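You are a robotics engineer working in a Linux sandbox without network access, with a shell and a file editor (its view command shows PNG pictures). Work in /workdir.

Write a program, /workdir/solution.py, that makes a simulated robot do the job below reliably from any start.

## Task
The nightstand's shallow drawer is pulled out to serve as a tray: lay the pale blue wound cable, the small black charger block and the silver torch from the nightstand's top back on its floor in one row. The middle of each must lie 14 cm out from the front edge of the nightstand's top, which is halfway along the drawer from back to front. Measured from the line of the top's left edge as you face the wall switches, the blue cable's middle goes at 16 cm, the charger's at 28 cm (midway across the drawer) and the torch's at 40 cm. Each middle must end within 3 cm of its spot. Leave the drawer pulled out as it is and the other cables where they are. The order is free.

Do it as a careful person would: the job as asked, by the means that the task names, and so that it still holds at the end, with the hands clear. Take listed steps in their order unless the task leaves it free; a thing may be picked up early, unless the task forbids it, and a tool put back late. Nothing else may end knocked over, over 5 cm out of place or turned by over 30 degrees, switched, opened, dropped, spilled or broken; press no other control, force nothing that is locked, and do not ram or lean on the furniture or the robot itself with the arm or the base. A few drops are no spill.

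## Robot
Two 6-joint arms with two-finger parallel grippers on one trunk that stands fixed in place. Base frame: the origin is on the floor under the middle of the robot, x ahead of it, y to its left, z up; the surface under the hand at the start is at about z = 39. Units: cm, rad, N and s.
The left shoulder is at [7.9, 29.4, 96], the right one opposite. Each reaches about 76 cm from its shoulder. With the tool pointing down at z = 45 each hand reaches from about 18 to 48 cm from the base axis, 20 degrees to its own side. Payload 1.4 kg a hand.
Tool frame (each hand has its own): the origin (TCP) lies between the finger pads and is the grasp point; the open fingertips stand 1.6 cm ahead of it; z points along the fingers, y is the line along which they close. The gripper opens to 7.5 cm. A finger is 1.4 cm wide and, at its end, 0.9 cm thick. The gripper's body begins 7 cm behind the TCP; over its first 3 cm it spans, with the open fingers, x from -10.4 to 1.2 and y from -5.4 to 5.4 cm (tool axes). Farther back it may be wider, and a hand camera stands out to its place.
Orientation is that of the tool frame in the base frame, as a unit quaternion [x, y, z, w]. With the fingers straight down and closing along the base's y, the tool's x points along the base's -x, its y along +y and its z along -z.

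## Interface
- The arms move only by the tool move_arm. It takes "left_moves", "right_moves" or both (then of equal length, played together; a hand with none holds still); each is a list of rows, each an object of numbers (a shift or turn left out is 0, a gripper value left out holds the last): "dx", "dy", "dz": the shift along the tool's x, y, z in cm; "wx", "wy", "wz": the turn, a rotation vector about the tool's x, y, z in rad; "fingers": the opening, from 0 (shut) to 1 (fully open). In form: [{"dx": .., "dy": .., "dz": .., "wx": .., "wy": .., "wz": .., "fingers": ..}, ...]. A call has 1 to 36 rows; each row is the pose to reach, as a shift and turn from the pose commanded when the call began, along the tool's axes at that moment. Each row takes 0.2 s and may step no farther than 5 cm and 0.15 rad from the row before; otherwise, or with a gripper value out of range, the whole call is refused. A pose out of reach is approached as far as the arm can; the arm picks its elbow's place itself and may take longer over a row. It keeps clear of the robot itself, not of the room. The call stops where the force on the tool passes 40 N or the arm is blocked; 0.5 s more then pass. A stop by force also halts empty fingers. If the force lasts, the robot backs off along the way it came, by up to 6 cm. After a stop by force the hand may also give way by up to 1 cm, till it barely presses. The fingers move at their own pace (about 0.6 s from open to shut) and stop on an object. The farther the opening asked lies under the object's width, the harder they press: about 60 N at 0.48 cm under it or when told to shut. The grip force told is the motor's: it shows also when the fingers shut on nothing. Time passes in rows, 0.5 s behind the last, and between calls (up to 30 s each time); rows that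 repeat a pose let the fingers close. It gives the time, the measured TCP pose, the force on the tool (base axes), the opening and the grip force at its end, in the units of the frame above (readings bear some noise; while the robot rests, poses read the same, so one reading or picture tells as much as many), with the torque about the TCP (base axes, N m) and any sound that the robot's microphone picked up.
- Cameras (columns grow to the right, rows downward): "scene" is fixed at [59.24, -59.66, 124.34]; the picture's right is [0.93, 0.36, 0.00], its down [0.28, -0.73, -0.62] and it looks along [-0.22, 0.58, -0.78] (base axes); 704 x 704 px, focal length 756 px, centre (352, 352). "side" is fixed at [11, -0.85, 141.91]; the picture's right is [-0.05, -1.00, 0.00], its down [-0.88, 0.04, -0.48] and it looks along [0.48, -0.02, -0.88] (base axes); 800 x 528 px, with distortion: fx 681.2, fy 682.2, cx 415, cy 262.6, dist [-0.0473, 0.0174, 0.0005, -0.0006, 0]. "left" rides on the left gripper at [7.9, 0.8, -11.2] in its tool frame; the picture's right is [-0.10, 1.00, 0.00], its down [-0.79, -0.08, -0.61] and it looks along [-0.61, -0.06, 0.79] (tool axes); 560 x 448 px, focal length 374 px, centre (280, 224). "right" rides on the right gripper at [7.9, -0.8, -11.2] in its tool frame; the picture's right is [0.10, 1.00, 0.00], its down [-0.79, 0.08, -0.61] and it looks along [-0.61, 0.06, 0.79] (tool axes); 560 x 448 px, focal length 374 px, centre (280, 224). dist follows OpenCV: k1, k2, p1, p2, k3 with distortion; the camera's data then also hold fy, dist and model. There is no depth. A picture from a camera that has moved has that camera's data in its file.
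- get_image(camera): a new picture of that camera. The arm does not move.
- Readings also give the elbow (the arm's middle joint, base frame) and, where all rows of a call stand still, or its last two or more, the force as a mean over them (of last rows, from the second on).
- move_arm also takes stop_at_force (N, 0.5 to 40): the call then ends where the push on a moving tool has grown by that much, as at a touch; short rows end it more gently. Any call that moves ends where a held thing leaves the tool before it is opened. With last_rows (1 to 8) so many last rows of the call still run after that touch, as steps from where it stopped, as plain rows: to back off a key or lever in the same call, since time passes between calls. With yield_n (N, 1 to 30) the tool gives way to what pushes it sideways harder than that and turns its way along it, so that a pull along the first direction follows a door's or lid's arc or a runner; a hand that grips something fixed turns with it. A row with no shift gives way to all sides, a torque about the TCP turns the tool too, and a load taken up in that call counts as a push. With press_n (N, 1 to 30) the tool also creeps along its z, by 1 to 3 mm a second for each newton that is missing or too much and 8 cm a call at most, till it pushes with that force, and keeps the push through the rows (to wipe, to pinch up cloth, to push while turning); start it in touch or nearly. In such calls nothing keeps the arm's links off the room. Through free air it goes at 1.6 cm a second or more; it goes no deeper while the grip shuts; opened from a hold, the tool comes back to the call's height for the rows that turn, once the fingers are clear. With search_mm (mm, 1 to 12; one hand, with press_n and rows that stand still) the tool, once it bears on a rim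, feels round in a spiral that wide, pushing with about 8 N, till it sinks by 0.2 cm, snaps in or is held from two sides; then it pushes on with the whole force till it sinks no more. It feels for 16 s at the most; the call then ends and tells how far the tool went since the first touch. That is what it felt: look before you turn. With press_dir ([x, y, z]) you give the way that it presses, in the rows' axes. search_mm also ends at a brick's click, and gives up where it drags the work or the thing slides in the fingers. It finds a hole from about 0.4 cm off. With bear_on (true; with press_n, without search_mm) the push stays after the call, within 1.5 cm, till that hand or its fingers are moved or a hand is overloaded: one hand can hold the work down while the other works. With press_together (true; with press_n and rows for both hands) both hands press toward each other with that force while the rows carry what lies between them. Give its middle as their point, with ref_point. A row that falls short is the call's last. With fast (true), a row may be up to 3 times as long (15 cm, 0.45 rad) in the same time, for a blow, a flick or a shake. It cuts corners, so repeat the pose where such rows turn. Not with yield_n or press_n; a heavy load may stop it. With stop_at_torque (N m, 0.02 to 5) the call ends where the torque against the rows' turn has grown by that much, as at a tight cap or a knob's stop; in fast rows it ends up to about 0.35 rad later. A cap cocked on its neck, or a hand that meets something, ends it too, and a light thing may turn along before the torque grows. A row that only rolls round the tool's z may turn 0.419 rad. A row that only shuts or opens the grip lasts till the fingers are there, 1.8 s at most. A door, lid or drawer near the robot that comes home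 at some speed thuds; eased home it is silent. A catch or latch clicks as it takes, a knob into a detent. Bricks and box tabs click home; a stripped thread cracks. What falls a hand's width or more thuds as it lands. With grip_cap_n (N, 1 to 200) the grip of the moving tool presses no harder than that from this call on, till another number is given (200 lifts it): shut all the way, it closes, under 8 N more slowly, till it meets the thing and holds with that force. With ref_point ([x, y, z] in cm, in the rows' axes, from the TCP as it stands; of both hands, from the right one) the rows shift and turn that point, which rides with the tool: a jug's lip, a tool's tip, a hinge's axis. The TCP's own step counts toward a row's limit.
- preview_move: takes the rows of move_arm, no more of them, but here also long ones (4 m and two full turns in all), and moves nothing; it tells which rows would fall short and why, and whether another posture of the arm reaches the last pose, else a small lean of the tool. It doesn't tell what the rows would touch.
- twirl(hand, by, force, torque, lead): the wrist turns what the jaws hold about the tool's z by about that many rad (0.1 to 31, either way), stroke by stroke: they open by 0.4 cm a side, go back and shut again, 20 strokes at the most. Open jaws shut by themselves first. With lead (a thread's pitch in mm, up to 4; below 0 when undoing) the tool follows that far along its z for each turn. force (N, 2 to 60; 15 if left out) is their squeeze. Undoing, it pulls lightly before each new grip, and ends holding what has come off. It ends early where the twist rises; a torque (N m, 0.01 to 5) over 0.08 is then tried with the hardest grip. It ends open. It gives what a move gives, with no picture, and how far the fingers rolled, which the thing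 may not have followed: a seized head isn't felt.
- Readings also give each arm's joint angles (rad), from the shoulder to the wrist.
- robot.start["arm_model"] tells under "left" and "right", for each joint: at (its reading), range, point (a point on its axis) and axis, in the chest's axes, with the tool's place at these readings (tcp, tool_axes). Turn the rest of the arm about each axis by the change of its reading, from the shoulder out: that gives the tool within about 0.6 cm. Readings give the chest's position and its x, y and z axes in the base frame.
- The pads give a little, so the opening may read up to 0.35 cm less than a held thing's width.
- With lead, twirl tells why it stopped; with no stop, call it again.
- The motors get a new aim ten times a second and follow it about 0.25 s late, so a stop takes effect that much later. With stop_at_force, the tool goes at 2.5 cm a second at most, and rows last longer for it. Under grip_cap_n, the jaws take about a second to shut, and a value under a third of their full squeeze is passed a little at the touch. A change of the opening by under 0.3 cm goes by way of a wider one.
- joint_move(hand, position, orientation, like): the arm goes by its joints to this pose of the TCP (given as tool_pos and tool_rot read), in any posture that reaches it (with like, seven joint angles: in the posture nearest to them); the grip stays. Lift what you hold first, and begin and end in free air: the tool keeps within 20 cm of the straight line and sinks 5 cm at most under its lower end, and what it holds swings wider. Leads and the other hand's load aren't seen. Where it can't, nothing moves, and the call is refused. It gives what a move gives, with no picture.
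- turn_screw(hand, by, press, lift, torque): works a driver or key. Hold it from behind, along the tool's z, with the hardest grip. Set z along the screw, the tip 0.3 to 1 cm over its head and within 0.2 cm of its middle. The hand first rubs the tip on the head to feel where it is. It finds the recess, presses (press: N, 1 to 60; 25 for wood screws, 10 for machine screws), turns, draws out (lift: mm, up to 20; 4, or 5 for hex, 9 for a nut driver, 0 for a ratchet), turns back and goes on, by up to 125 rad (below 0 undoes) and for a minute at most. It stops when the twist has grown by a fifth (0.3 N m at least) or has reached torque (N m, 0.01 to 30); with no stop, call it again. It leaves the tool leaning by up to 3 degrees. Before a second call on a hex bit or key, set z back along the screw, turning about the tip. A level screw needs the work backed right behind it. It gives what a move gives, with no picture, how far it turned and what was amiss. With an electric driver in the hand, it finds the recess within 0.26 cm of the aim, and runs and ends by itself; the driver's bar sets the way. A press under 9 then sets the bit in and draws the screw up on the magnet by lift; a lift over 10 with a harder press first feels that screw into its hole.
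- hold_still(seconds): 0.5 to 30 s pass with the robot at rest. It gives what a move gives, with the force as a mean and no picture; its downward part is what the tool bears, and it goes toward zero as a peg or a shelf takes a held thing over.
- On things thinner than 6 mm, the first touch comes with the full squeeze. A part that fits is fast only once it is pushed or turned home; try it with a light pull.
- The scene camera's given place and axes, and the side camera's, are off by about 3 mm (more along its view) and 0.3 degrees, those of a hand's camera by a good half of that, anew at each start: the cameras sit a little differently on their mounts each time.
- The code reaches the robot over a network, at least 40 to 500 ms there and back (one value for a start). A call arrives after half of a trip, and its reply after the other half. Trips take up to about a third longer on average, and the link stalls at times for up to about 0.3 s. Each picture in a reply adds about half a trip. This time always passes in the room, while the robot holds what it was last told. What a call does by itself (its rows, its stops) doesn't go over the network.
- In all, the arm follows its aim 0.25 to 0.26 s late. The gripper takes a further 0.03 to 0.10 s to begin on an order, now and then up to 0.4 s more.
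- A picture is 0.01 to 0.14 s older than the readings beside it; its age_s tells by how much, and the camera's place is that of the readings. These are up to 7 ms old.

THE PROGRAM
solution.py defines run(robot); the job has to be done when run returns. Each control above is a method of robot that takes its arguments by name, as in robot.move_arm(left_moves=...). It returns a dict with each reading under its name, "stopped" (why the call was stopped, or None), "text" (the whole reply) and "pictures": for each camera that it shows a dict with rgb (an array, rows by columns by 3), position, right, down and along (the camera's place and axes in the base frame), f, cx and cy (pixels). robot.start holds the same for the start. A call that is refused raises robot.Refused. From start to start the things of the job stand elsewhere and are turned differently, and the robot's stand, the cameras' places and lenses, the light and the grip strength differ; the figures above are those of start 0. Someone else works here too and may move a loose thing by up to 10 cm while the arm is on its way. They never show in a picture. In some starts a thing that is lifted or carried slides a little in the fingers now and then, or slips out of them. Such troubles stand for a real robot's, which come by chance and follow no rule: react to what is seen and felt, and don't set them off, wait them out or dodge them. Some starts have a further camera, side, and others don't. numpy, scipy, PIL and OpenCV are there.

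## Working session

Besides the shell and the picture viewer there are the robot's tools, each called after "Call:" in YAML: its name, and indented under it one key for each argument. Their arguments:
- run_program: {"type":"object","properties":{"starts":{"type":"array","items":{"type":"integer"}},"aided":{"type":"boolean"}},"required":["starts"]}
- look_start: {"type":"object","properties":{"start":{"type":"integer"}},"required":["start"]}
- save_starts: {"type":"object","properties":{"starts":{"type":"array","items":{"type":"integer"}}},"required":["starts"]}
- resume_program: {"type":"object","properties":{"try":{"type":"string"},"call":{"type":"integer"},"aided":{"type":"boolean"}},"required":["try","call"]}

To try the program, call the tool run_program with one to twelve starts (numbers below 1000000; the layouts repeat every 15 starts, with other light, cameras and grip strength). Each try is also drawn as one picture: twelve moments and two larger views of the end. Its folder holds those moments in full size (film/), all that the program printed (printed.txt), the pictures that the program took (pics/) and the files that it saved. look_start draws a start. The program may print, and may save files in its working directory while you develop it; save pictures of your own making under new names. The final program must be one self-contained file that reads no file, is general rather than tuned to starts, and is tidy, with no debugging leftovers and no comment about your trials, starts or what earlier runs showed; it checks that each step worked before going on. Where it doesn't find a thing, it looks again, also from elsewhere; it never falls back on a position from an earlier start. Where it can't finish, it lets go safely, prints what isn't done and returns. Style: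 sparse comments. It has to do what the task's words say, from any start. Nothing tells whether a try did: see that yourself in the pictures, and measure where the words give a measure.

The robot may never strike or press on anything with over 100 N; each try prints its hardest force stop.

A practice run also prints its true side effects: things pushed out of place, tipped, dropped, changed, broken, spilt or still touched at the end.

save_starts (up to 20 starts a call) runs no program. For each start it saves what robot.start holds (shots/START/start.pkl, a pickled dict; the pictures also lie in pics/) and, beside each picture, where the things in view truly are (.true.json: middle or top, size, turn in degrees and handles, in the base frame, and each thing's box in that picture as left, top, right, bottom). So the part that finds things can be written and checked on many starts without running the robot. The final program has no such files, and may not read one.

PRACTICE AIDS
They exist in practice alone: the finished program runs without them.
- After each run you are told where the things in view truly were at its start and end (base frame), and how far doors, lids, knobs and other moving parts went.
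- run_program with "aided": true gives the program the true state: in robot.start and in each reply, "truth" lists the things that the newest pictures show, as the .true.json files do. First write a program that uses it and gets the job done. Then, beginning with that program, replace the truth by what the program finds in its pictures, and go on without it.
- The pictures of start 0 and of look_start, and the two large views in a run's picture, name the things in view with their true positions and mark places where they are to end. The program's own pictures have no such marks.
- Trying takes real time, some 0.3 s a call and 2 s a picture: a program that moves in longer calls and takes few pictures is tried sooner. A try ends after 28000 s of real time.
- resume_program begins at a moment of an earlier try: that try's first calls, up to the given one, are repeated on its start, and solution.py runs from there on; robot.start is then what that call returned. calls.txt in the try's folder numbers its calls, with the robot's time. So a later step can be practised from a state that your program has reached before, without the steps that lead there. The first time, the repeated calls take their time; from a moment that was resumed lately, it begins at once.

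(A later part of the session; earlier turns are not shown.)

View /workdir/runs/079_start150020/film.png

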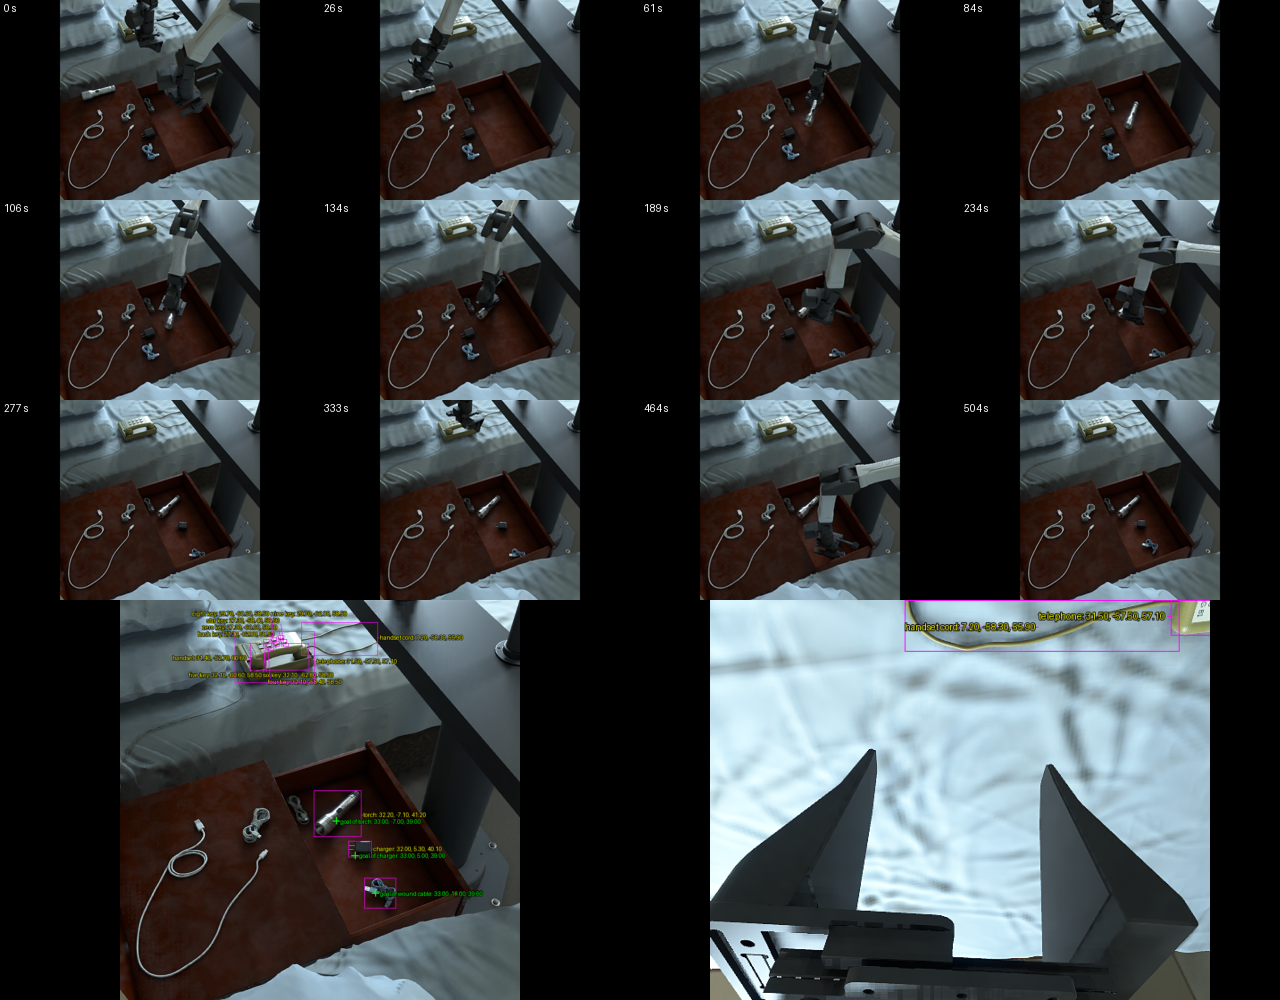

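Call:
run_program:
  starts: [150024,150025,150026,150027,150028,150029,150030,150031,150032,150033,150034,150035]

```text
start 150024: the program ran to its end; ended at 270 s after 184 calls; force stops 0; side effects: none; picture: runs/080_start150024/film.png
truly, at the start (base frame, cm): charger middle [56.7, 12.0, 53.1], turned -90.0 degrees; nightstand drawer top [38.0, 5.1, 39.0], turned -90.0 degrees; torch middle [62.3, -11.5, 54.2], turned 0.0 degrees; wound cable middle [58.7, 20.9, 52.9], turned 130.0 degrees; wound cable middle [60.4, -2.1, 53.4], turned -139.0 degrees; small plug middle [61.8, 5.4, 52.3], turned 123.0 degrees
truly, at the end (base frame, cm): charger middle [37.6, 5.8, 40.1], turned -140.0 degrees; nightstand drawer top [38.0, 5.1, 39.0], turned -90.0 degrees; torch middle [37.8, -7.5, 41.2], turned 34.0 degrees; wound cable middle [37.4, 17.8, 39.9], turned -144.0 degrees; handset cord middle [12.2, -58.3, 55.9]; hash key middle [32.3, -62.8, 58.5], slid to -0.0 (shut 0.0, open 0.2); zero key middle [32.3, -60.6, 58.5], slid to -0.0 (shut 0.0, open 0.2); star key middle [32.3, -58.4, 58.5], slid to -0.0 (shut 0.0, open 0.2); nine key middle [34.7, -62.8, 58.5], slid to -0.0 (shut 0.0, open 0.2); eight key middle [34.7, -60.6, 58.5], slid to -0.0 (shut 0.0, open 0.2); seven key middle [34.7, -58.4, 58.5], slid to -0.0 (shut 0.0, open 0.2)
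truly, parts that move: hash key slides from 0 (shut) to 2 (open) mm: -0 at the start, -0 to -0 on the way, -0 at the end; zero key slides from 0 (shut) to 2 (open) mm: -0 at the start, -0 to -0 on the way, -0 at the end; star key slides from 0 (shut) to 2 (open) mm: -0 at the start, -0 to -0 on the way, -0 at the end; nine key slides from 0 (shut) to 2 (open) mm: -0 at the start, -0 to -0 on the way, -0 at the end; eight key slides from 0 (shut) to 2 (open) mm: -0 at the start, -0 to -0 on the way, -0 at the end; seven key slides from 0 (shut) to 2 (open) mm: -0 at the start, -0 to -0 on the way, -0 at the end; nightstand drawer slides from 0 (shut) to 300 (open) mm: 300 at the start, 299.8 to 300 on the way, 299.8 at the end; night light switch turns from -4 (shut) to 4 (open) degrees: -4.5 at the start, -4.5 to -4.5 on the way, -4.5 at the end
Done: the torch lies 0.5 cm from its spot.
Done: the cable lies 0.9 cm from its spot.
Done: the charger lies 1.2 cm from its spot.

start 150025: the program ran to its end; ended at 339 s after 220 calls; force stops 0; side effects: none; picture: runs/080_start150025/film.png
truly, at the start (base frame, cm): charger middle [56.7, 7.0, 53.1], turned -90.0 degrees; nightstand drawer top [38.0, 0.0, 39.0], turned -90.0 degrees; torch middle [69.7, -26.1, 54.2], turned 0.0 degrees; wound cable middle [57.4, 19.6, 52.9], turned -10.0 degrees; wound cable middle [60.4, -7.1, 53.4], turned -139.0 degrees; wound cable middle [46.8, -17.9, 40.1], turned -90.0 degrees; nightstand drawer middle [40.0, 0.0, 41.9], slid to 30.0 (shut 0.0, open 30.0); small plug middle [61.8, 0.3, 52.3], turned 123.0 degrees; handset middle [36.4, -57.7, 60.6], turned -90.0 degrees; wide plug middle [73.3, -13.2, 52.4], turned -171.0 degrees
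truly, at the end (base frame, cm): charger middle [36.9, 0.8, 40.1], turned -141.0 degrees; nightstand drawer top [38.0, 0.0, 39.0], turned -90.0 degrees; torch middle [38.1, -11.3, 41.2], turned 26.0 degrees; wound cable middle [37.8, 12.1, 39.9], turned 17.0 degrees; handset cord middle [12.2, -63.3, 55.9]; star key middle [32.3, -63.4, 58.5], slid to -0.0 (shut 0.0, open 0.2); zero key middle [32.3, -65.6, 58.5], slid to -0.0 (shut 0.0, open 0.2); hash key middle [32.3, -67.8, 58.5], slid to -0.0 (shut 0.0, open 0.2); seven key middle [34.7, -63.4, 58.5], slid to -0.0 (shut 0.0, open 0.2); eight key middle [34.7, -65.6, 58.5], slid to -0.0 (shut 0.0, open 0.2); handset middle [36.4, -57.7, 60.6], turned -90.0 degrees; nine key middle [34.7, -67.8, 58.5], slid to -0.0 (shut 0.0, open 0.2); four key middle [37.1, -63.4, 58.5], slid to -0.0 (shut 0.0, open 0.2); five key middle [37.1, -65.6, 58.5], slid to -0.0 (shut 0.0, open 0.2); six key middle [37.1, -67.8, 58.5], slid to -0.0 (shut 0.0, open 0.2)
truly, parts that move: nightstand drawer slides from 0 (shut) to 300 (open) mm: 300 at the start, 300 to 300 on the way, 300 at the end; star key slides from 0 (shut) to 2 (open) mm: -0 at the start, -0 to -0 on the way, -0 at the end; zero key slides from 0 (shut) to 2 (open) mm: -0 at the start, -0 to -0 on the way, -0 at the end; hash key slides from 0 (shut) to 2 (open) mm: -0 at the start, -0 to -0 on the way, -0 at the end; seven key slides from 0 (shut) to 2 (open) mm: -0 at the start, -0 to -0 on the way, -0 at the end; eight key slides from 0 (shut) to 2 (open) mm: -0 at the start, -0 to -0 on the way, -0 at the end; nine key slides from 0 (shut) to 2 (open) mm: -0 at the start, -0 to -0 on the way, -0 at the end; four key slides from 0 (shut) to 2 (open) mm: -0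 at the start, -0 to -0 on the way, -0 at the end
The right arm was stopped: stopped in row 5 (right hand): the held thing left the tool; the commanded pose is now the measured one
The fingers got no firm hold of the torch.
Done: the torch lies 0.8 cm from its spot.
Done: the cable lies 0.2 cm from its spot.
Done: the charger lies 1.1 cm from its spot.

start 150026: the program ran to its end; ended at 324 s after 188 calls; force stops 0; side effects: none; picture: runs/080_start150026/film.png
truly, at the start (base frame, cm): charger middle [51.7, 2.0, 53.1], turned -90.0 degrees; nightstand drawer top [33.0, -5.0, 39.0], turned -90.0 degrees; torch middle [61.7, -29.4, 54.2], turned 0.0 degrees; wound cable middle [53.2, 10.8, 52.9], turned -121.0 degrees; wound cable middle [55.4, -12.1, 53.4], turned -139.0 degrees; small plug middle [56.8, -4.6, 52.3], turned 123.0 degrees; nightstand drawer middle [35.0, -5.0, 41.9], slid to 30.0 (shut 0.0, open 30.0); wound cable middle [41.8, -22.9, 40.1], turned -90.0 degrees; wide plug middle [68.3, -18.2, 52.4], turned -171.0 degrees
truly, at the end (base frame, cm): charger middle [32.6, -3.9, 40.1], turned -157.0 degrees; nightstand drawer top [33.0, -5.0, 39.0], turned -90.0 degrees; torch middle [32.1, -17.0, 41.2], turned 25.0 degrees; wound cable middle [32.5, 8.8, 39.9], turned -111.0 degrees; handset cord middle [7.2, -68.3, 55.9]; star key middle [27.3, -68.4, 58.5], slid to -0.0 (shut 0.0, open 0.2); handset middle [31.4, -62.7, 60.6], turned -90.0 degrees; zero key middle [27.3, -70.6, 58.5], slid to -0.0 (shut 0.0, open 0.2); hash key middle [27.3, -72.8, 58.5], slid to -0.0 (shut 0.0, open 0.2); seven key middle [29.7, -68.4, 58.5], slid to -0.0 (shut 0.0, open 0.2); eight key middle [29.7, -70.6, 58.5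], slid to -0.0 (shut 0.0, open 0.2); nine key middle [29.7, -72.8, 58.5], slid to -0.0 (shut 0.0, open 0.2); four key middle [32.1, -68.4, 58.5], slid to -0.0 (shut 0.0, open 0.2); telephone middle [31.5, -67.5, 57.1], turned -90.0 degrees; five key middle [32.1, -70.6, 58.5], slid to -0.0 (shut 0.0, open 0.2); six key middle [32.1, -72.8, 58.5], slid to -0.0 (shut 0.0, open 0.2)
truly, parts that move: nightstand drawer slides from 0 (shut) to 300 (open) mm: 300 at the start, 300 to 300 on the way, 300 at the end; star key slides from 0 (shut) to 2 (open) mm: -0 at the start, -0 to -0 on the way, -0 at the end; zero key slides from 0 (shut) to 2 (open) mm: -0 at the start, -0 to -0 on the way, -0 at the end; hash key slides from 0 (shut) to 2 (open) mm: -0 at the start, -0 to -0 on the way, -0 at the end; seven key slides from 0 (shut) to 2 (open) mm: -0 at the start, -0 to -0 on the way, -0 at the end; eight key slides from 0 (shut) to 2 (open) mm: -0 at the start, -0 to -0 on the way, -0 at the end; nine key slides from 0 (shut) to 2 (open) mm: -0 at the start, -0 to -0 on the way, -0 at the end; four key slides from 0 (shut) to 2 (open) mm: -0 at the start, -0 to -0 on the way, -0 at the end
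The torch does not lie as the survey showed.
Done: the torch lies 1.1 cm from its spot.
Done: the cable lies 1.5 cm from its spot.
Done: the charger lies 1.4 cm from its spot.

start 150027: the program ran to its end; ended at 332 s after 230 calls; force stops 0; side effects: none; picture: runs/080_start150027/film.png
truly, at the start (base frame, cm): charger middle [56.7, 12.0, 53.1], turned -90.0 degrees; nightstand drawer top [38.0, 5.1, 39.0], turned -90.0 degrees; torch middle [67.6, -17.1, 54.2], turned 0.0 degrees; wound cable middle [58.6, 22.3, 52.9], turned 85.0 degrees; wound cable middle [60.4, -2.1, 53.4], turned -139.0 degrees; nightstand drawer middle [40.0, 5.1, 41.9], slid to 30.0 (shut 0.0, open 30.0); small plug middle [61.8, 5.4, 52.3], turned 123.0 degrees; nightstand drawer ring middle [20.8, 5.1, 43.5], turned to 0.0 degrees (shut 0.0, open 100.0); wound cable middle [46.8, -12.9, 40.1], turned -90.0 degrees; handset middle [36.4, -52.7, 60.6], turned -90.0 degrees; wide plug middle [73.3, -8.2, 52.4], turned -171.0 degrees; telephone line middle [66.9, -42.9, 54.4]
truly, at the end (base frame, cm): charger middle [37.3, 5.7, 40.1], turned -135.0 degrees; nightstand drawer top [38.0, 5.1, 39.0], turned -90.0 degrees; torch middle [38.0, -7.3, 41.2], turned 36.0 degrees; wound cable middle [37.9, 18.1, 39.9], turned 130.0 degrees; handset cord middle [12.2, -58.3, 55.9]; hash key middle [32.3, -62.8, 58.5], slid to -0.0 (shut 0.0, open 0.2); zero key middle [32.3, -60.6, 58.5], slid to -0.0 (shut 0.0, open 0.2); star key middle [32.3, -58.4, 58.5], slid to -0.0 (shut 0.0, open 0.2); nine key middle [34.7, -62.8, 58.5], slid to -0.0 (shut 0.0, open 0.2); eight key middle [34.7, -60.6, 58.5], slid to -0.0 (shut 0.0, open 0.2); seven key middle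 [34.7, -58.4, 58.5], slid to -0.0 (shut 0.0, open 0.2)
truly, parts that move: nightstand drawer slides from 0 (shut) to 300 (open) mm: 300 at the start, 299.9 to 300 on the way, 299.9 at the end; nightstand drawer ring turns from 0 (shut) to 100 (open) degrees: 0 at the start, 0 to 0 on the way, 0 at the end; hash key slides from 0 (shut) to 2 (open) mm: -0 at the start, -0 to -0 on the way, -0 at the end; zero key slides from 0 (shut) to 2 (open) mm: -0 at the start, -0 to -0 on the way, -0 at the end; star key slides from 0 (shut) to 2 (open) mm: -0 at the start, -0 to -0 on the way, -0 at the end; nine key slides from 0 (shut) to 2 (open) mm: -0 at the start, -0 to -0 on the way, -0 at the end; eight key slides from 0 (shut) to 2 (open) mm: -0 at the start, -0 to -0 on the way, -0 at the end; seven key slides from 0 (shut) to 2 (open) mm: -0 at the start, -0 to -0 on the way, -0 at the end
Done: the torch lies 0.3 cm from its spot.
Done: the cable lies 1.3 cm from its spot.
Done: the charger lies 1.2 cm from its spot.

start 150028: the program ran to its end; ended at 290 s after 177 calls; force stops 0; side effects: none; picture: runs/080_start150028/film.png
truly, at the start (base frame, cm): charger middle [56.7, 2.0, 53.1], turned -90.0 degrees; nightstand drawer top [38.0, -5.0, 39.0], turned -90.0 degrees; torch middle [69.0, -25.8, 54.2], turned 0.0 degrees; wound cable middle [55.1, 14.6, 52.9], turned -180.0 degrees; wound cable middle [60.4, -12.1, 53.4], turned -139.0 degrees; nightstand drawer middle [40.0, -5.0, 41.9], slid to 30.0 (shut 0.0, open 30.0); wound cable middle [46.8, -22.9, 40.1], turned -90.0 degrees; nightstand drawer ring middle [20.8, -5.0, 43.5], turned to 0.0 degrees (shut 0.0, open 100.0); small plug middle [61.8, -4.7, 52.3],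 turned 123.0 degrees
truly, at the end (base frame, cm): charger middle [37.1, -4.3, 40.1], turned -145.0 degrees; nightstand drawer top [38.0, -5.0, 39.0], turned -90.0 degrees; torch middle [36.9, -16.4, 41.2], turned 28.0 degrees; wound cable middle [37.4, 8.5, 39.9], turned 134.0 degrees; handset cord middle [12.2, -68.3, 55.9]; star key middle [32.3, -68.4, 58.5], slid to -0.0 (shut 0.0, open 0.2); zero key middle [32.3, -70.6, 58.5], slid to -0.0 (shut 0.0, open 0.2); hash key middle [32.3, -72.8, 58.5], slid to -0.0 (shut 0.0, open 0.2); handset middle [36.4, -62.7, 60.6], turned -90.0 degrees; seven key middle [34.7, -68.4, 58.5], slid to -0.0 (shut 0.0, open 0.2); eight key middle [34.7, -70.6, 58.5], slid to -0.0 (shut 0.0, open 0.2); nine key middle [34.7, -72.8, 58.5], slid to -0.0 (shut 0.0, open 0.2)
truly, parts that move: nightstand drawer slides from 0 (shut) to 300 (open) mm: 300 at the start, 300 to 300 on the way, 300 at the end; nightstand drawer ring turns from 0 (shut) to 100 (open) degrees: 0 at the start, 0 to 0 on the way, 0 at the end; star key slides from 0 (shut) to 2 (open) mm: -0 at the start, -0 to -0 on the way, -0 at the end; zero key slides from 0 (shut) to 2 (open) mm: -0 at the start, -0 to -0 on the way, -0 at the end; hash key slides from 0 (shut) to 2 (open) mm: -0 at the start, -0 to -0 on the way, -0 at the end; seven key slides from 0 (shut) to 2 (open) mm: -0 at the start, -0 to -0 on the way, -0 at the end; eight key slides from 0 (shut) to 2 (open) mm: -0 at the start, -0 to -0 on the way, -0 at the end; nine key slides from 0 (shut) to 2 (open) mm: -0 at the start, -0 to -0 on the way, -0 at the end
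Done: the torch lies 1.1 cm from its spot.
Done: the cable lies 1.5 cm from its spot.
Done: the charger lies 1.1 cm from its spot.

start 150029: the program ran to its end; ended at 323 s after 216 calls; force stops 0; side effects: none; picture: runs/080_start150029/film.png
truly, at the start (base frame, cm): charger middle [61.7, 7.0, 53.1], turned -90.0 degrees; nightstand drawer top [43.0, 0.0, 39.0], turned -90.0 degrees; torch middle [67.7, -22.6, 54.2], turned 0.0 degrees; wound cable middle [60.5, 15.8, 52.9], turned -83.0 degrees; wound cable middle [65.4, -7.1, 53.4], turned -139.0 degrees; nightstand drawer middle [45.0, 0.0, 41.9], slid to 30.0 (shut 0.0, open 30.0); wound cable middle [51.8, -17.9, 40.1], turned -90.0 degrees; small plug middle [66.8, 0.3, 52.3], turned 123.0 degrees
truly, at the end (base frame, cm): charger middle [41.8, 1.2, 40.1], turned -145.0 degrees; nightstand drawer top [43.0, 0.0, 39.0], turned -90.0 degrees; torch middle [42.1, -10.7, 41.2], turned 38.0 degrees; wound cable middle [42.9, 13.1, 39.9], turned 19.0 degrees; handset cord middle [17.2, -63.3, 55.9]; star key middle [37.3, -63.4, 58.5], slid to -0.0 (shut 0.0, open 0.2); zero key middle [37.3, -65.6, 58.5], slid to -0.0 (shut 0.0, open 0.2)
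truly, parts that move: nightstand drawer slides from 0 (shut) to 300 (open) mm: 300 at the start, 300 to 300 on the way, 300 at the end; star key slides from 0 (shut) to 2 (open) mm: -0 at the start, -0 to -0 on the way, -0 at the end; zero key slides from 0 (shut) to 2 (open) mm: -0 at the start, -0 to -0 on the way, -0 at the end; hash key slides from 0 (shut) to 2 (open) mm: -0 at the start, -0 to -0 on the way, -0 at the end; night light switch turns from -4 (shut) to 4 (open) degrees: -4.5 at the start, -4.5 to -4.5 on the way, -4.5 at the end; window bed lamp switch turns from -4 (shut) to 4 (open) degrees: -4.5 at the start, -4.5 to -4.5 on the way, -4.5 at the end; one key slides from 0 (shut) to 2 (open) mm: -0 at the start, -0 to -0 on the way, -0 at the end
The torch does not lie as the survey showed.
Done: the torch lies 1.2 cm from its spot.
Done: the cable lies 1.2 cm from its spot.
Done: the charger lies 1.7 cm from its spot.

start 150030: the program ran to its end; ended at 389 s after 223 calls; force stops 0; side effects: none; picture: runs/080_start150030/film.png
truly, at the start (base frame, cm): charger middle [51.7, 2.0, 53.1], turned -90.0 degrees; nightstand drawer top [33.0, -4.9, 39.0], turned -90.0 degrees; torch middle [64.0, -24.7, 54.2], turned 0.0 degrees; wound cable middle [53.5, 9.7, 52.9], turned -86.0 degrees; wound cable middle [55.4, -12.1, 53.4], turned -139.0 degrees; small plug middle [56.8, -4.6, 52.3], turned 123.0 degrees; wound cable middle [41.8, -22.9, 40.1], turned -90.0 degrees; nightstand drawer middle [35.0, -4.9, 41.9], slid to 30.0 (shut 0.0, open 30.0); wide plug middle [68.3, -18.2, 52.4], turned -171.0 degrees; charging cable middle [75.0, -2.0, 52.3]; telephone line middle [61.9, -52.9, 54.4]; handset middle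 [31.4, -62.7, 60.6], turned -90.0 degrees
truly, at the end (base frame, cm): charger middle [31.4, -6.2, 40.1], turned 180.0 degrees; nightstand drawer top [33.0, -4.9, 39.0], turned -90.0 degrees; torch middle [31.6, -16.3, 41.2], turned 21.0 degrees; wound cable middle [33.4, 7.8, 39.9], turned 41.0 degrees; handset cord middle [7.2, -68.3, 55.9]; star key middle [27.3, -68.4, 58.5], slid to -0.0 (shut 0.0, open 0.2); zero key middle [27.3, -70.6, 58.5], slid to -0.0 (shut 0.0, open 0.2); hash key middle [27.3, -72.8, 58.5], slid to -0.0 (shut 0.0, open 0.2); handset middle [31.4, -62.7, 60.6], turned -90.0 degrees; seven key middle [29.7, -68.4, 58.5], slid to -0.0 (shut 0.0, open 0.2); eight key middle [29.7, -70.6, 58.5], slid to -0.0 (shut 0.0, open 0.2); nine key middle [29.7, -72.8, 58.5], slid to -0.0 (shut 0.0, open 0.2); four key middle [32.1, -68.4, 58.5], slid to -0.0 (shut 0.0, open 0.2); five key middle [32.1, -70.6, 58.5], slid to -0.0 (shut 0.0, open 0.2); telephone middle [31.5, -67.5, 57.1], turned -90.0 degrees; six key middle [32.1, -72.8, 58.5], slid to -0.0 (shut 0.0, open 0.2)
truly, parts that move: nightstand drawer slides from 0 (shut) to 300 (open) mm: 300 at the start, 300 to 300 on the way, 300 at the end; star key slides from 0 (shut) to 2 (open) mm: -0 at the start, -0 to -0 on the way, -0 at the end; zero key slides from 0 (shut) to 2 (open) mm: -0 at the start, -0 to -0 on the way, -0 at the end; hash key slides from 0 (shut) to 2 (open) mm: -0 at the start, -0 to -0 on the way, -0 at the end; seven key slides from 0 (shut) to 2 (open) mm: -0 at the start, -0 to -0 on the way, -0 at the end; eight key slides from 0 (shut) to 2 (open) mm: -0 at the start, -0 to -0 on the way, -0 at the end; nine key slides from 0 (shut) to 2 (open) mm: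 -0 at the start, -0 to -0 on the way, -0 at the end; four key slides from 0 (shut) to 2 (open) mm: -0 at the start, -0 to -0 on the way, -0 at the end
Done: the torch lies 1.6 cm from its spot.
Done: the cable lies 0.8 cm from its spot.
Done: the charger lies 1.8 cm from its spot.

start 150031: the program ran to its end; ended at 327 s after 224 calls; force stops 0; side effects: none; picture: runs/080_start150031/film.png
truly, at the start (base frame, cm): charger middle [51.7, 7.0, 53.1], turned -90.0 degrees; nightstand drawer top [33.0, 0.0, 39.0], turned -90.0 degrees; torch middle [63.4, -23.1, 54.2], turned 0.0 degrees; wound cable middle [50.1, 16.4, 52.9], turned 13.0 degrees; wound cable middle [55.4, -7.1, 53.4], turned -139.0 degrees; small plug middle [56.8, 0.4, 52.3], turned 123.0 degrees; wound cable middle [41.8, -17.9, 40.1], turned -90.0 degrees; wide plug middle [68.3, -13.2, 52.4], turned -171.0 degrees; nightstand drawer middle [35.0, 0.0, 41.9], slid to 30.0 (shut 0.0, open 30.0); telephone line middle [61.9, -47.9, 54.4]; handset middle [31.4, -57.7, 60.6], turned -90.0 degrees
truly, at the end (base frame, cm): charger middle [32.7, 0.3, 40.1], turned -134.0 degrees; nightstand drawer top [33.0, 0.0, 39.0], turned -90.0 degrees; torch middle [32.7, -11.3, 41.2], turned 23.0 degrees; wound cable middle [33.2, 13.3, 39.9], turned 1.0 degrees; handset cord middle [7.2, -63.3, 55.9]; star key middle [27.3, -63.4, 58.5], slid to -0.0 (shut 0.0, open 0.2); zero key middle [27.3, -65.6, 58.5], slid to -0.0 (shut 0.0, open 0.2); hash key middle [27.3, -67.8, 58.5], slid to -0.0 (shut 0.0, open 0.2); seven key middle [29.7, -63.4, 58.5], slid to -0.0 (shut 0.0, open 0.2); eight key middle [29.7, -65.6, 58.5], slid to -0.0 (shut 0.0, open 0.2); handset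 middle [31.4, -57.7, 60.6], turned -90.0 degrees; nine key middle [29.7, -67.8, 58.5], slid to -0.0 (shut 0.0, open 0.2); four key middle [32.1, -63.4, 58.5], slid to -0.0 (shut 0.0, open 0.2); five key middle [32.1, -65.6, 58.5], slid to -0.0 (shut 0.0, open 0.2); six key middle [32.1, -67.8, 58.5], slid to -0.0 (shut 0.0, open 0.2); telephone middle [31.5, -62.5, 57.1], turned -90.0 degrees
truly, parts that move: nightstand drawer slides from 0 (shut) to 300 (open) mm: 300 at the start, 300 to 300 on the way, 300 at the end; star key slides from 0 (shut) to 2 (open) mm: -0 at the start, -0 to -0 on the way, -0 at the end; zero key slides from 0 (shut) to 2 (open) mm: -0 at the start, -0 to -0 on the way, -0 at the end; hash key slides from 0 (shut) to 2 (open) mm: -0 at the start, -0 to -0 on the way, -0 at the end; seven key slides from 0 (shut) to 2 (open) mm: -0 at the start, -0 to -0 on the way, -0 at the end; eight key slides from 0 (shut) to 2 (open) mm: -0 at the start, -0 to -0 on the way, -0 at the end; nine key slides from 0 (shut) to 2 (open) mm: -0 at the start, -0 to -0 on the way, -0 at the end; four key slides from 0 (shut) to 2 (open) mm: -0 at the start, -0 to -0 on the way, -0 at the end
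The charger does not lie as the survey showed.
Done: the torch lies 0.9 cm from its spot.
Done: the cable lies 1.2 cm from its spot.
Done: the charger lies 0.7 cm from its spot.

start 150032: the program ran to its end; ended at 451 s after 262 calls; force stops 0; side effects: none; picture: runs/080_start150032/film.png
truly, at the start (base frame, cm): charger middle [51.7, 12.0, 53.1], turned -90.0 degrees; nightstand drawer top [33.0, 5.1, 39.0], turned -90.0 degrees; torch middle [65.5, -19.4, 54.2], turned 0.0 degrees; wound cable middle [52.8, 21.5, 52.9], turned -135.0 degrees; wound cable middle [55.4, -2.1, 53.4], turned -139.0 degrees; small plug middle [56.8, 5.4, 52.3], turned 123.0 degrees; wound cable middle [41.8, -12.9, 40.1], turned -90.0 degrees; wide plug middle [68.3, -8.2, 52.4], turned -171.0 degrees; nightstand drawer middle [35.0, 5.1, 41.9], slid to 30.0 (shut 0.0, open 30.0)
truly, at the end (base frame, cm): charger middle [32.5, 6.0, 40.1], turned -120.0 degrees; nightstand drawer top [33.0, 5.1, 39.0], turned -90.0 degrees; torch middle [32.5, -7.3, 41.2], turned 27.0 degrees; wound cable middle [32.3, 18.1, 39.9], turned -151.0 degrees; handset cord middle [7.2, -58.3, 55.9]; zero key middle [27.3, -60.6, 58.5], slid to -0.0 (shut 0.0, open 0.2); hash key middle [27.3, -62.8, 58.5], slid to -0.0 (shut 0.0, open 0.2); star key middle [27.3, -58.4, 58.5], slid to -0.0 (shut 0.0, open 0.2); eight key middle [29.7, -60.6, 58.5], slid to -0.0 (shut 0.0, open 0.2); nine key middle [29.7, -62.8, 58.5], slid to -0.0 (shut 0.0, open 0.2); seven key middle [29.7, -58.4, 58.5], slid to -0.0 (shut 0.0, open 0.2); handset middle [31.4, -52.7, 60.6], turned -90.0 degrees; five key middle [32.1, -60.6, 58.5], slid to -0.0 (shut 0.0, open 0.2); six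 key middle [32.1, -62.8, 58.5], slid to -0.0 (shut 0.0, open 0.2); four key middle [32.1, -58.4, 58.5], slid to -0.0 (shut 0.0, open 0.2); telephone middle [31.5, -57.5, 57.1], turned -90.0 degrees
truly, parts that move: nightstand drawer slides from 0 (shut) to 300 (open) mm: 300 at the start, 299.8 to 300 on the way, 299.8 at the end; zero key slides from 0 (shut) to 2 (open) mm: -0 at the start, -0 to -0 on the way, -0 at the end; hash key slides from 0 (shut) to 2 (open) mm: -0 at the start, -0 to -0 on the way, -0 at the end; star key slides from 0 (shut) to 2 (open) mm: -0 at the start, -0 to -0 on the way, -0 at the end; eight key slides from 0 (shut) to 2 (open) mm: -0 at the start, -0 to -0 on the way, -0 at the end; nine key slides from 0 (shut) to 2 (open) mm: -0 at the start, -0 to -0 on the way, -0 at the end; seven key slides from 0 (shut) to 2 (open) mm: -0 at the start, -0 to -0 on the way, -0 at the end; five key slides from 0 (shut) to 2 (open) mm: -0 at the start, -0 to -0 on the way, -0 at the end
The torch does not lie as the survey showed.
The fingers got no firm hold of the torch.
The right arm was stopped: stopped in row 2 (right hand): the held thing left the tool; the commanded pose is now the measured one
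Done: the torch lies 0.7 cm from its spot.
Done: the cable lies 1.3 cm from its spot.
Done: the charger lies 1.4 cm from its spot.

start 150033: the program ran to its end; ended at 429 s after 272 calls; force stops 0; side effects: none; picture: runs/080_start150033/film.png
truly, at the start (base frame, cm): charger middle [51.7, 7.0, 53.1], turned -90.0 degrees; nightstand drawer top [33.0, 0.1, 39.0], turned -90.0 degrees; torch middle [69.7, -25.2, 54.2], turned 0.0 degrees; wound cable middle [50.9, 16.3, 52.9], turned 28.0 degrees; wound cable middle [55.4, -7.1, 53.4], turned -139.0 degrees; small plug middle [56.8, 0.4, 52.3], turned 123.0 degrees; wide plug middle [68.3, -13.2, 52.4], turned -171.0 degrees; wound cable middle [41.8, -17.9, 40.1], turned -90.0 degrees; nightstand drawer middle [35.0, 0.1, 41.9], slid to 30.0 (shut 0.0, open 30.0); telephone line middle [61.9, -47.9, 54.4]; handset middle [31.4, -57.7, 60.6], turned -90.0 degrees
truly, at the end (base frame, cm): charger middle [32.3, 0.5, 40.1], turned -128.0 degrees; nightstand drawer top [33.0, 0.1, 39.0], turned -90.0 degrees; torch middle [32.2, -12.1, 41.2], turned 24.0 degrees; wound cable middle [32.6, 12.4, 39.9], turned 3.0 degrees; handset cord middle [7.2, -63.3, 55.9]; star key middle [27.3, -63.4, 58.5], slid to -0.0 (shut 0.0, open 0.2); zero key middle [27.3, -65.6, 58.5], slid to -0.0 (shut 0.0, open 0.2); hash key middle [27.3, -67.8, 58.5], slid to -0.0 (shut 0.0, open 0.2); seven key middle [29.7, -63.4, 58.5], slid to -0.0 (shut 0.0, open 0.2); handset middle [31.4, -57.7, 60.6], turned -90.0 degrees; eight key middle [29.7, -65.6, 58.5], slid to -0.0 (shut 0.0, open 0.2); nine key middle [29.7, -67.8, 58.5], slid to -0.0 (shut 0.0, open 0.2); four key middle [32.1, -63.4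, 58.5], slid to -0.0 (shut 0.0, open 0.2); five key middle [32.1, -65.6, 58.5], slid to -0.0 (shut 0.0, open 0.2); six key middle [32.1, -67.8, 58.5], slid to -0.0 (shut 0.0, open 0.2); telephone middle [31.5, -62.5, 57.1], turned -90.0 degrees
truly, parts that move: nightstand drawer slides from 0 (shut) to 300 (open) mm: 300 at the start, 300 to 300 on the way, 300 at the end; star key slides from 0 (shut) to 2 (open) mm: -0 at the start, -0 to -0 on the way, -0 at the end; zero key slides from 0 (shut) to 2 (open) mm: -0 at the start, -0 to -0 on the way, -0 at the end; hash key slides from 0 (shut) to 2 (open) mm: -0 at the start, -0 to -0 on the way, -0 at the end; seven key slides from 0 (shut) to 2 (open) mm: -0 at the start, -0 to -0 on the way, -0 at the end; eight key slides from 0 (shut) to 2 (open) mm: -0 at the start, -0 to -0 on the way, -0 at the end; nine key slides from 0 (shut) to 2 (open) mm: -0 at the start, -0 to -0 on the way, -0 at the end; four key slides from 0 (shut) to 2 (open) mm: -0 at the start, -0 to -0 on the way, -0 at the end
The torch does not lie as the survey showed.
Done: the torch lies 0.9 cm from its spot.
Done: the cable lies 0.5 cm from its spot.
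Done: the charger lies 1.0 cm from its spot.

start 150034: the program ran to its end; ended at 288 s after 177 calls; force stops 0; side effects: none; picture: runs/080_start150034/film.png
truly, at the start (base frame, cm): charger middle [56.7, 7.0, 53.1], turned -90.0 degrees; nightstand drawer top [38.0, 0.0, 39.0], turned -90.0 degrees; torch middle [65.3, -18.3, 54.2], turned 0.0 degrees; wound cable middle [58.0, 19.9, 52.9], turned 103.0 degrees; wound cable middle [60.4, -7.1, 53.4], turned -139.0 degrees; small plug middle [61.8, 0.3, 52.3], turned 123.0 degrees; wound cable middle [46.8, -17.9, 40.1], turned -90.0 degrees
truly, at the end (base frame, cm): charger middle [36.9, 0.4, 40.1], turned -143.0 degrees; nightstand drawer top [38.0, 0.0, 39.0], turned -90.0 degrees; torch middle [37.4, -11.8, 41.2], turned 27.0 degrees; wound cable middle [38.1, 13.0, 39.9], turned 125.0 degrees; handset cord middle [12.2, -63.3, 55.9]; star key middle [32.3, -63.4, 58.5], slid to -0.0 (shut 0.0, open 0.2); zero key middle [32.3, -65.6, 58.5], slid to -0.0 (shut 0.0, open 0.2); hash key middle [32.3, -67.8, 58.5], slid to -0.0 (shut 0.0, open 0.2); seven key middle [34.7, -63.4, 58.5], slid to -0.0 (shut 0.0, open 0.2); handset middle [36.4, -57.7, 60.6], turned -90.0 degrees; eight key middle [34.7, -65.6, 58.5], slid to -0.0 (shut 0.0, open 0.2); nine key middle [34.7, -67.8, 58.5], slid to -0.0 (shut 0.0, open 0.2); four key middle [37.1, -63.4, 58.5], slid to -0.0 (shut 0.0, open 0.2); five key middle [37.1, -65.6, 58.5], slid to -0.0 (shut 0.0, open 0.2); six key middle [37.1, -67.8, 58.5], slid to -0.0 (shut 0.0, open 0.2); telephone middle [36.5, -62.5, 57.1], turned -90.0 degrees
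truly, parts that move: star key slides from 0 (shut) to 2 (open) mm: -0 at the start, -0 to -0 on the way, -0 at the end; zero key slides from 0 (shut) to 2 (open) mm: -0 at the start, -0 to -0 on the way, -0 at the end; hash key slides from 0 (shut) to 2 (open) mm: -0 at the start, -0 to -0 on the way, -0 at the end; seven key slides from 0 (shut) to 2 (open) mm: -0 at the start, -0 to -0 on the way, -0 at the end; eight key slides from 0 (shut) to 2 (open) mm: -0 at the start, -0 to -0 on the way, -0 at the end; nine key slides from 0 (shut) to 2 (open) mm: -0 at the start, -0 to -0 on the way, -0 at the end; four key slides from 0 (shut) to 2 (open) mm: -0 at the start, -0 to -0 on the way, -0 at the end; five key slides from 0 (shut) to 2 (open) mm: -0 at the start, -0 to -0 on the way, -0 at the end
Done: the torch lies 0.7 cm from its spot.
Done: the cable lies 1.0 cm from its spot.
Done: the charger lies 1.2 cm from its spot.

start 150035: the program ran to its end; ended at 348 s after 229 calls; force stops 0; side effects: none; picture: runs/080_start150035/film.png
truly, at the start (base frame, cm): charger middle [51.7, 12.0, 53.1], turned -90.0 degrees; nightstand drawer top [33.0, 5.0, 39.0], turned -90.0 degrees; torch middle [65.4, -19.4, 54.2], turned 0.0 degrees; wound cable middle [53.7, 20.5, 52.9], turned -78.0 degrees; wound cable middle [55.4, -2.1, 53.4], turned -139.0 degrees; small plug middle [56.8, 5.4, 52.3], turned 123.0 degrees; wound cable middle [41.8, -12.9, 40.1], turned -90.0 degrees; nightstand drawer middle [35.0, 5.0, 41.9], slid to 30.0 (shut 0.0, open 30.0); wide plug middle [68.3, -8.2, 52.4], turned -171.0 degrees
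truly, at the end (base frame, cm): charger middle [32.9, 5.5, 40.1], turned -105.0 degrees; nightstand drawer top [33.0, 5.0, 39.0], turned -90.0 degrees; torch middle [32.6, -7.1, 41.2], turned 27.0 degrees; wound cable middle [32.0, 17.2, 39.9], turned -49.0 degrees; handset cord middle [7.2, -58.3, 55.9]; hash key middle [27.3, -62.8, 58.5], slid to -0.0 (shut 0.0, open 0.2); zero key middle [27.3, -60.6, 58.5], slid to -0.0 (shut 0.0, open 0.2); star key middle [27.3, -58.4, 58.5], slid to -0.0 (shut 0.0, open 0.2); nine key middle [29.7, -62.8, 58.5], slid to -0.0 (shut 0.0, open 0.2); eight key middle [29.7, -60.6, 58.5], slid to -0.0 (shut 0.0, open 0.2); seven key middle [29.7, -58.4, 58.5], slid to -0.0 (shut 0.0, open 0.2); handset middle [31.4, -52.7, 60.6], turned -90.0 degrees; six key middle [32.1, -62.8, 58.5], slid to -0.0 (shut 0.0, open 0.2); five key middle [32.1, -60.6, 58.5], slid to -0.0 (shut 0.0, open 0.2); four key middle [32.1, -58.4, 58.5], slid to -0.0 (shut 0.0, open 0.2); telephone middle [31.5, -57.5, 57.1], turned -90.0 degrees
truly, parts that move: nightstand drawer slides from 0 (shut) to 300 (open) mm: 300 at the start, 300 to 300 on the way, 300 at the end; hash key slides from 0 (shut) to 2 (open) mm: -0 at the start, -0 to -0 on the way, -0 at the end; zero key slides from 0 (shut) to 2 (open) mm: -0 at the start, -0 to -0 on the way, -0 at the end; star key slides from 0 (shut) to 2 (open) mm: -0 at the start, -0 to -0 on the way, -0 at the end; nine key slides from 0 (shut) to 2 (open) mm: -0 at the start, -0 to -0 on the way, -0 at the end; eight key slides from 0 (shut) to 2 (open) mm: -0 at the start, -0 to -0 on the way, -0 at the end; seven key slides from 0 (shut) to 2 (open) mm: -0 at the start, -0 to -0 on the way, -0 at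 the end; six key slides from 0 (shut) to 2 (open) mm: -0 at the start, -0 to -0 on the way, -0 at the end
The charger does not lie as the survey showed.
Done: the torch lies 0.5 cm from its spot.
Done: the cable lies 1.1 cm from its spot.
Done: the charger lies 0.7 cm from its spot.
```

```bash
cd /workdir; md5sum solution.py runs/079_start150012/solution.py runs/080_start150035/solution.py; grep -nE "open\(|pickle|truth|imread|\.load\(" solution.py; echo "file reads / debug hooks: $?  (1 = none)"; grep -c "left the tool" runs/079_*/printed.txt runs/080_*/printed.txt | grep -v ":0"; grep -l "Not done" runs/079_*/printed.txt runs/080_*/printed.txt
```

```text
6ea34332cda9fbc02de3d60431286093  solution.py
6ea34332cda9fbc02de3d60431286093  runs/079_start150012/solution.py
6ea34332cda9fbc02de3d60431286093  runs/080_start150035/solution.py
file reads / debug hooks: 1  (1 = none)
runs/079_start150016/printed.txt:1
runs/079_start150020/printed.txt:1
runs/080_start150025/printed.txt:1
runs/080_start150032/printed.txt:1
```

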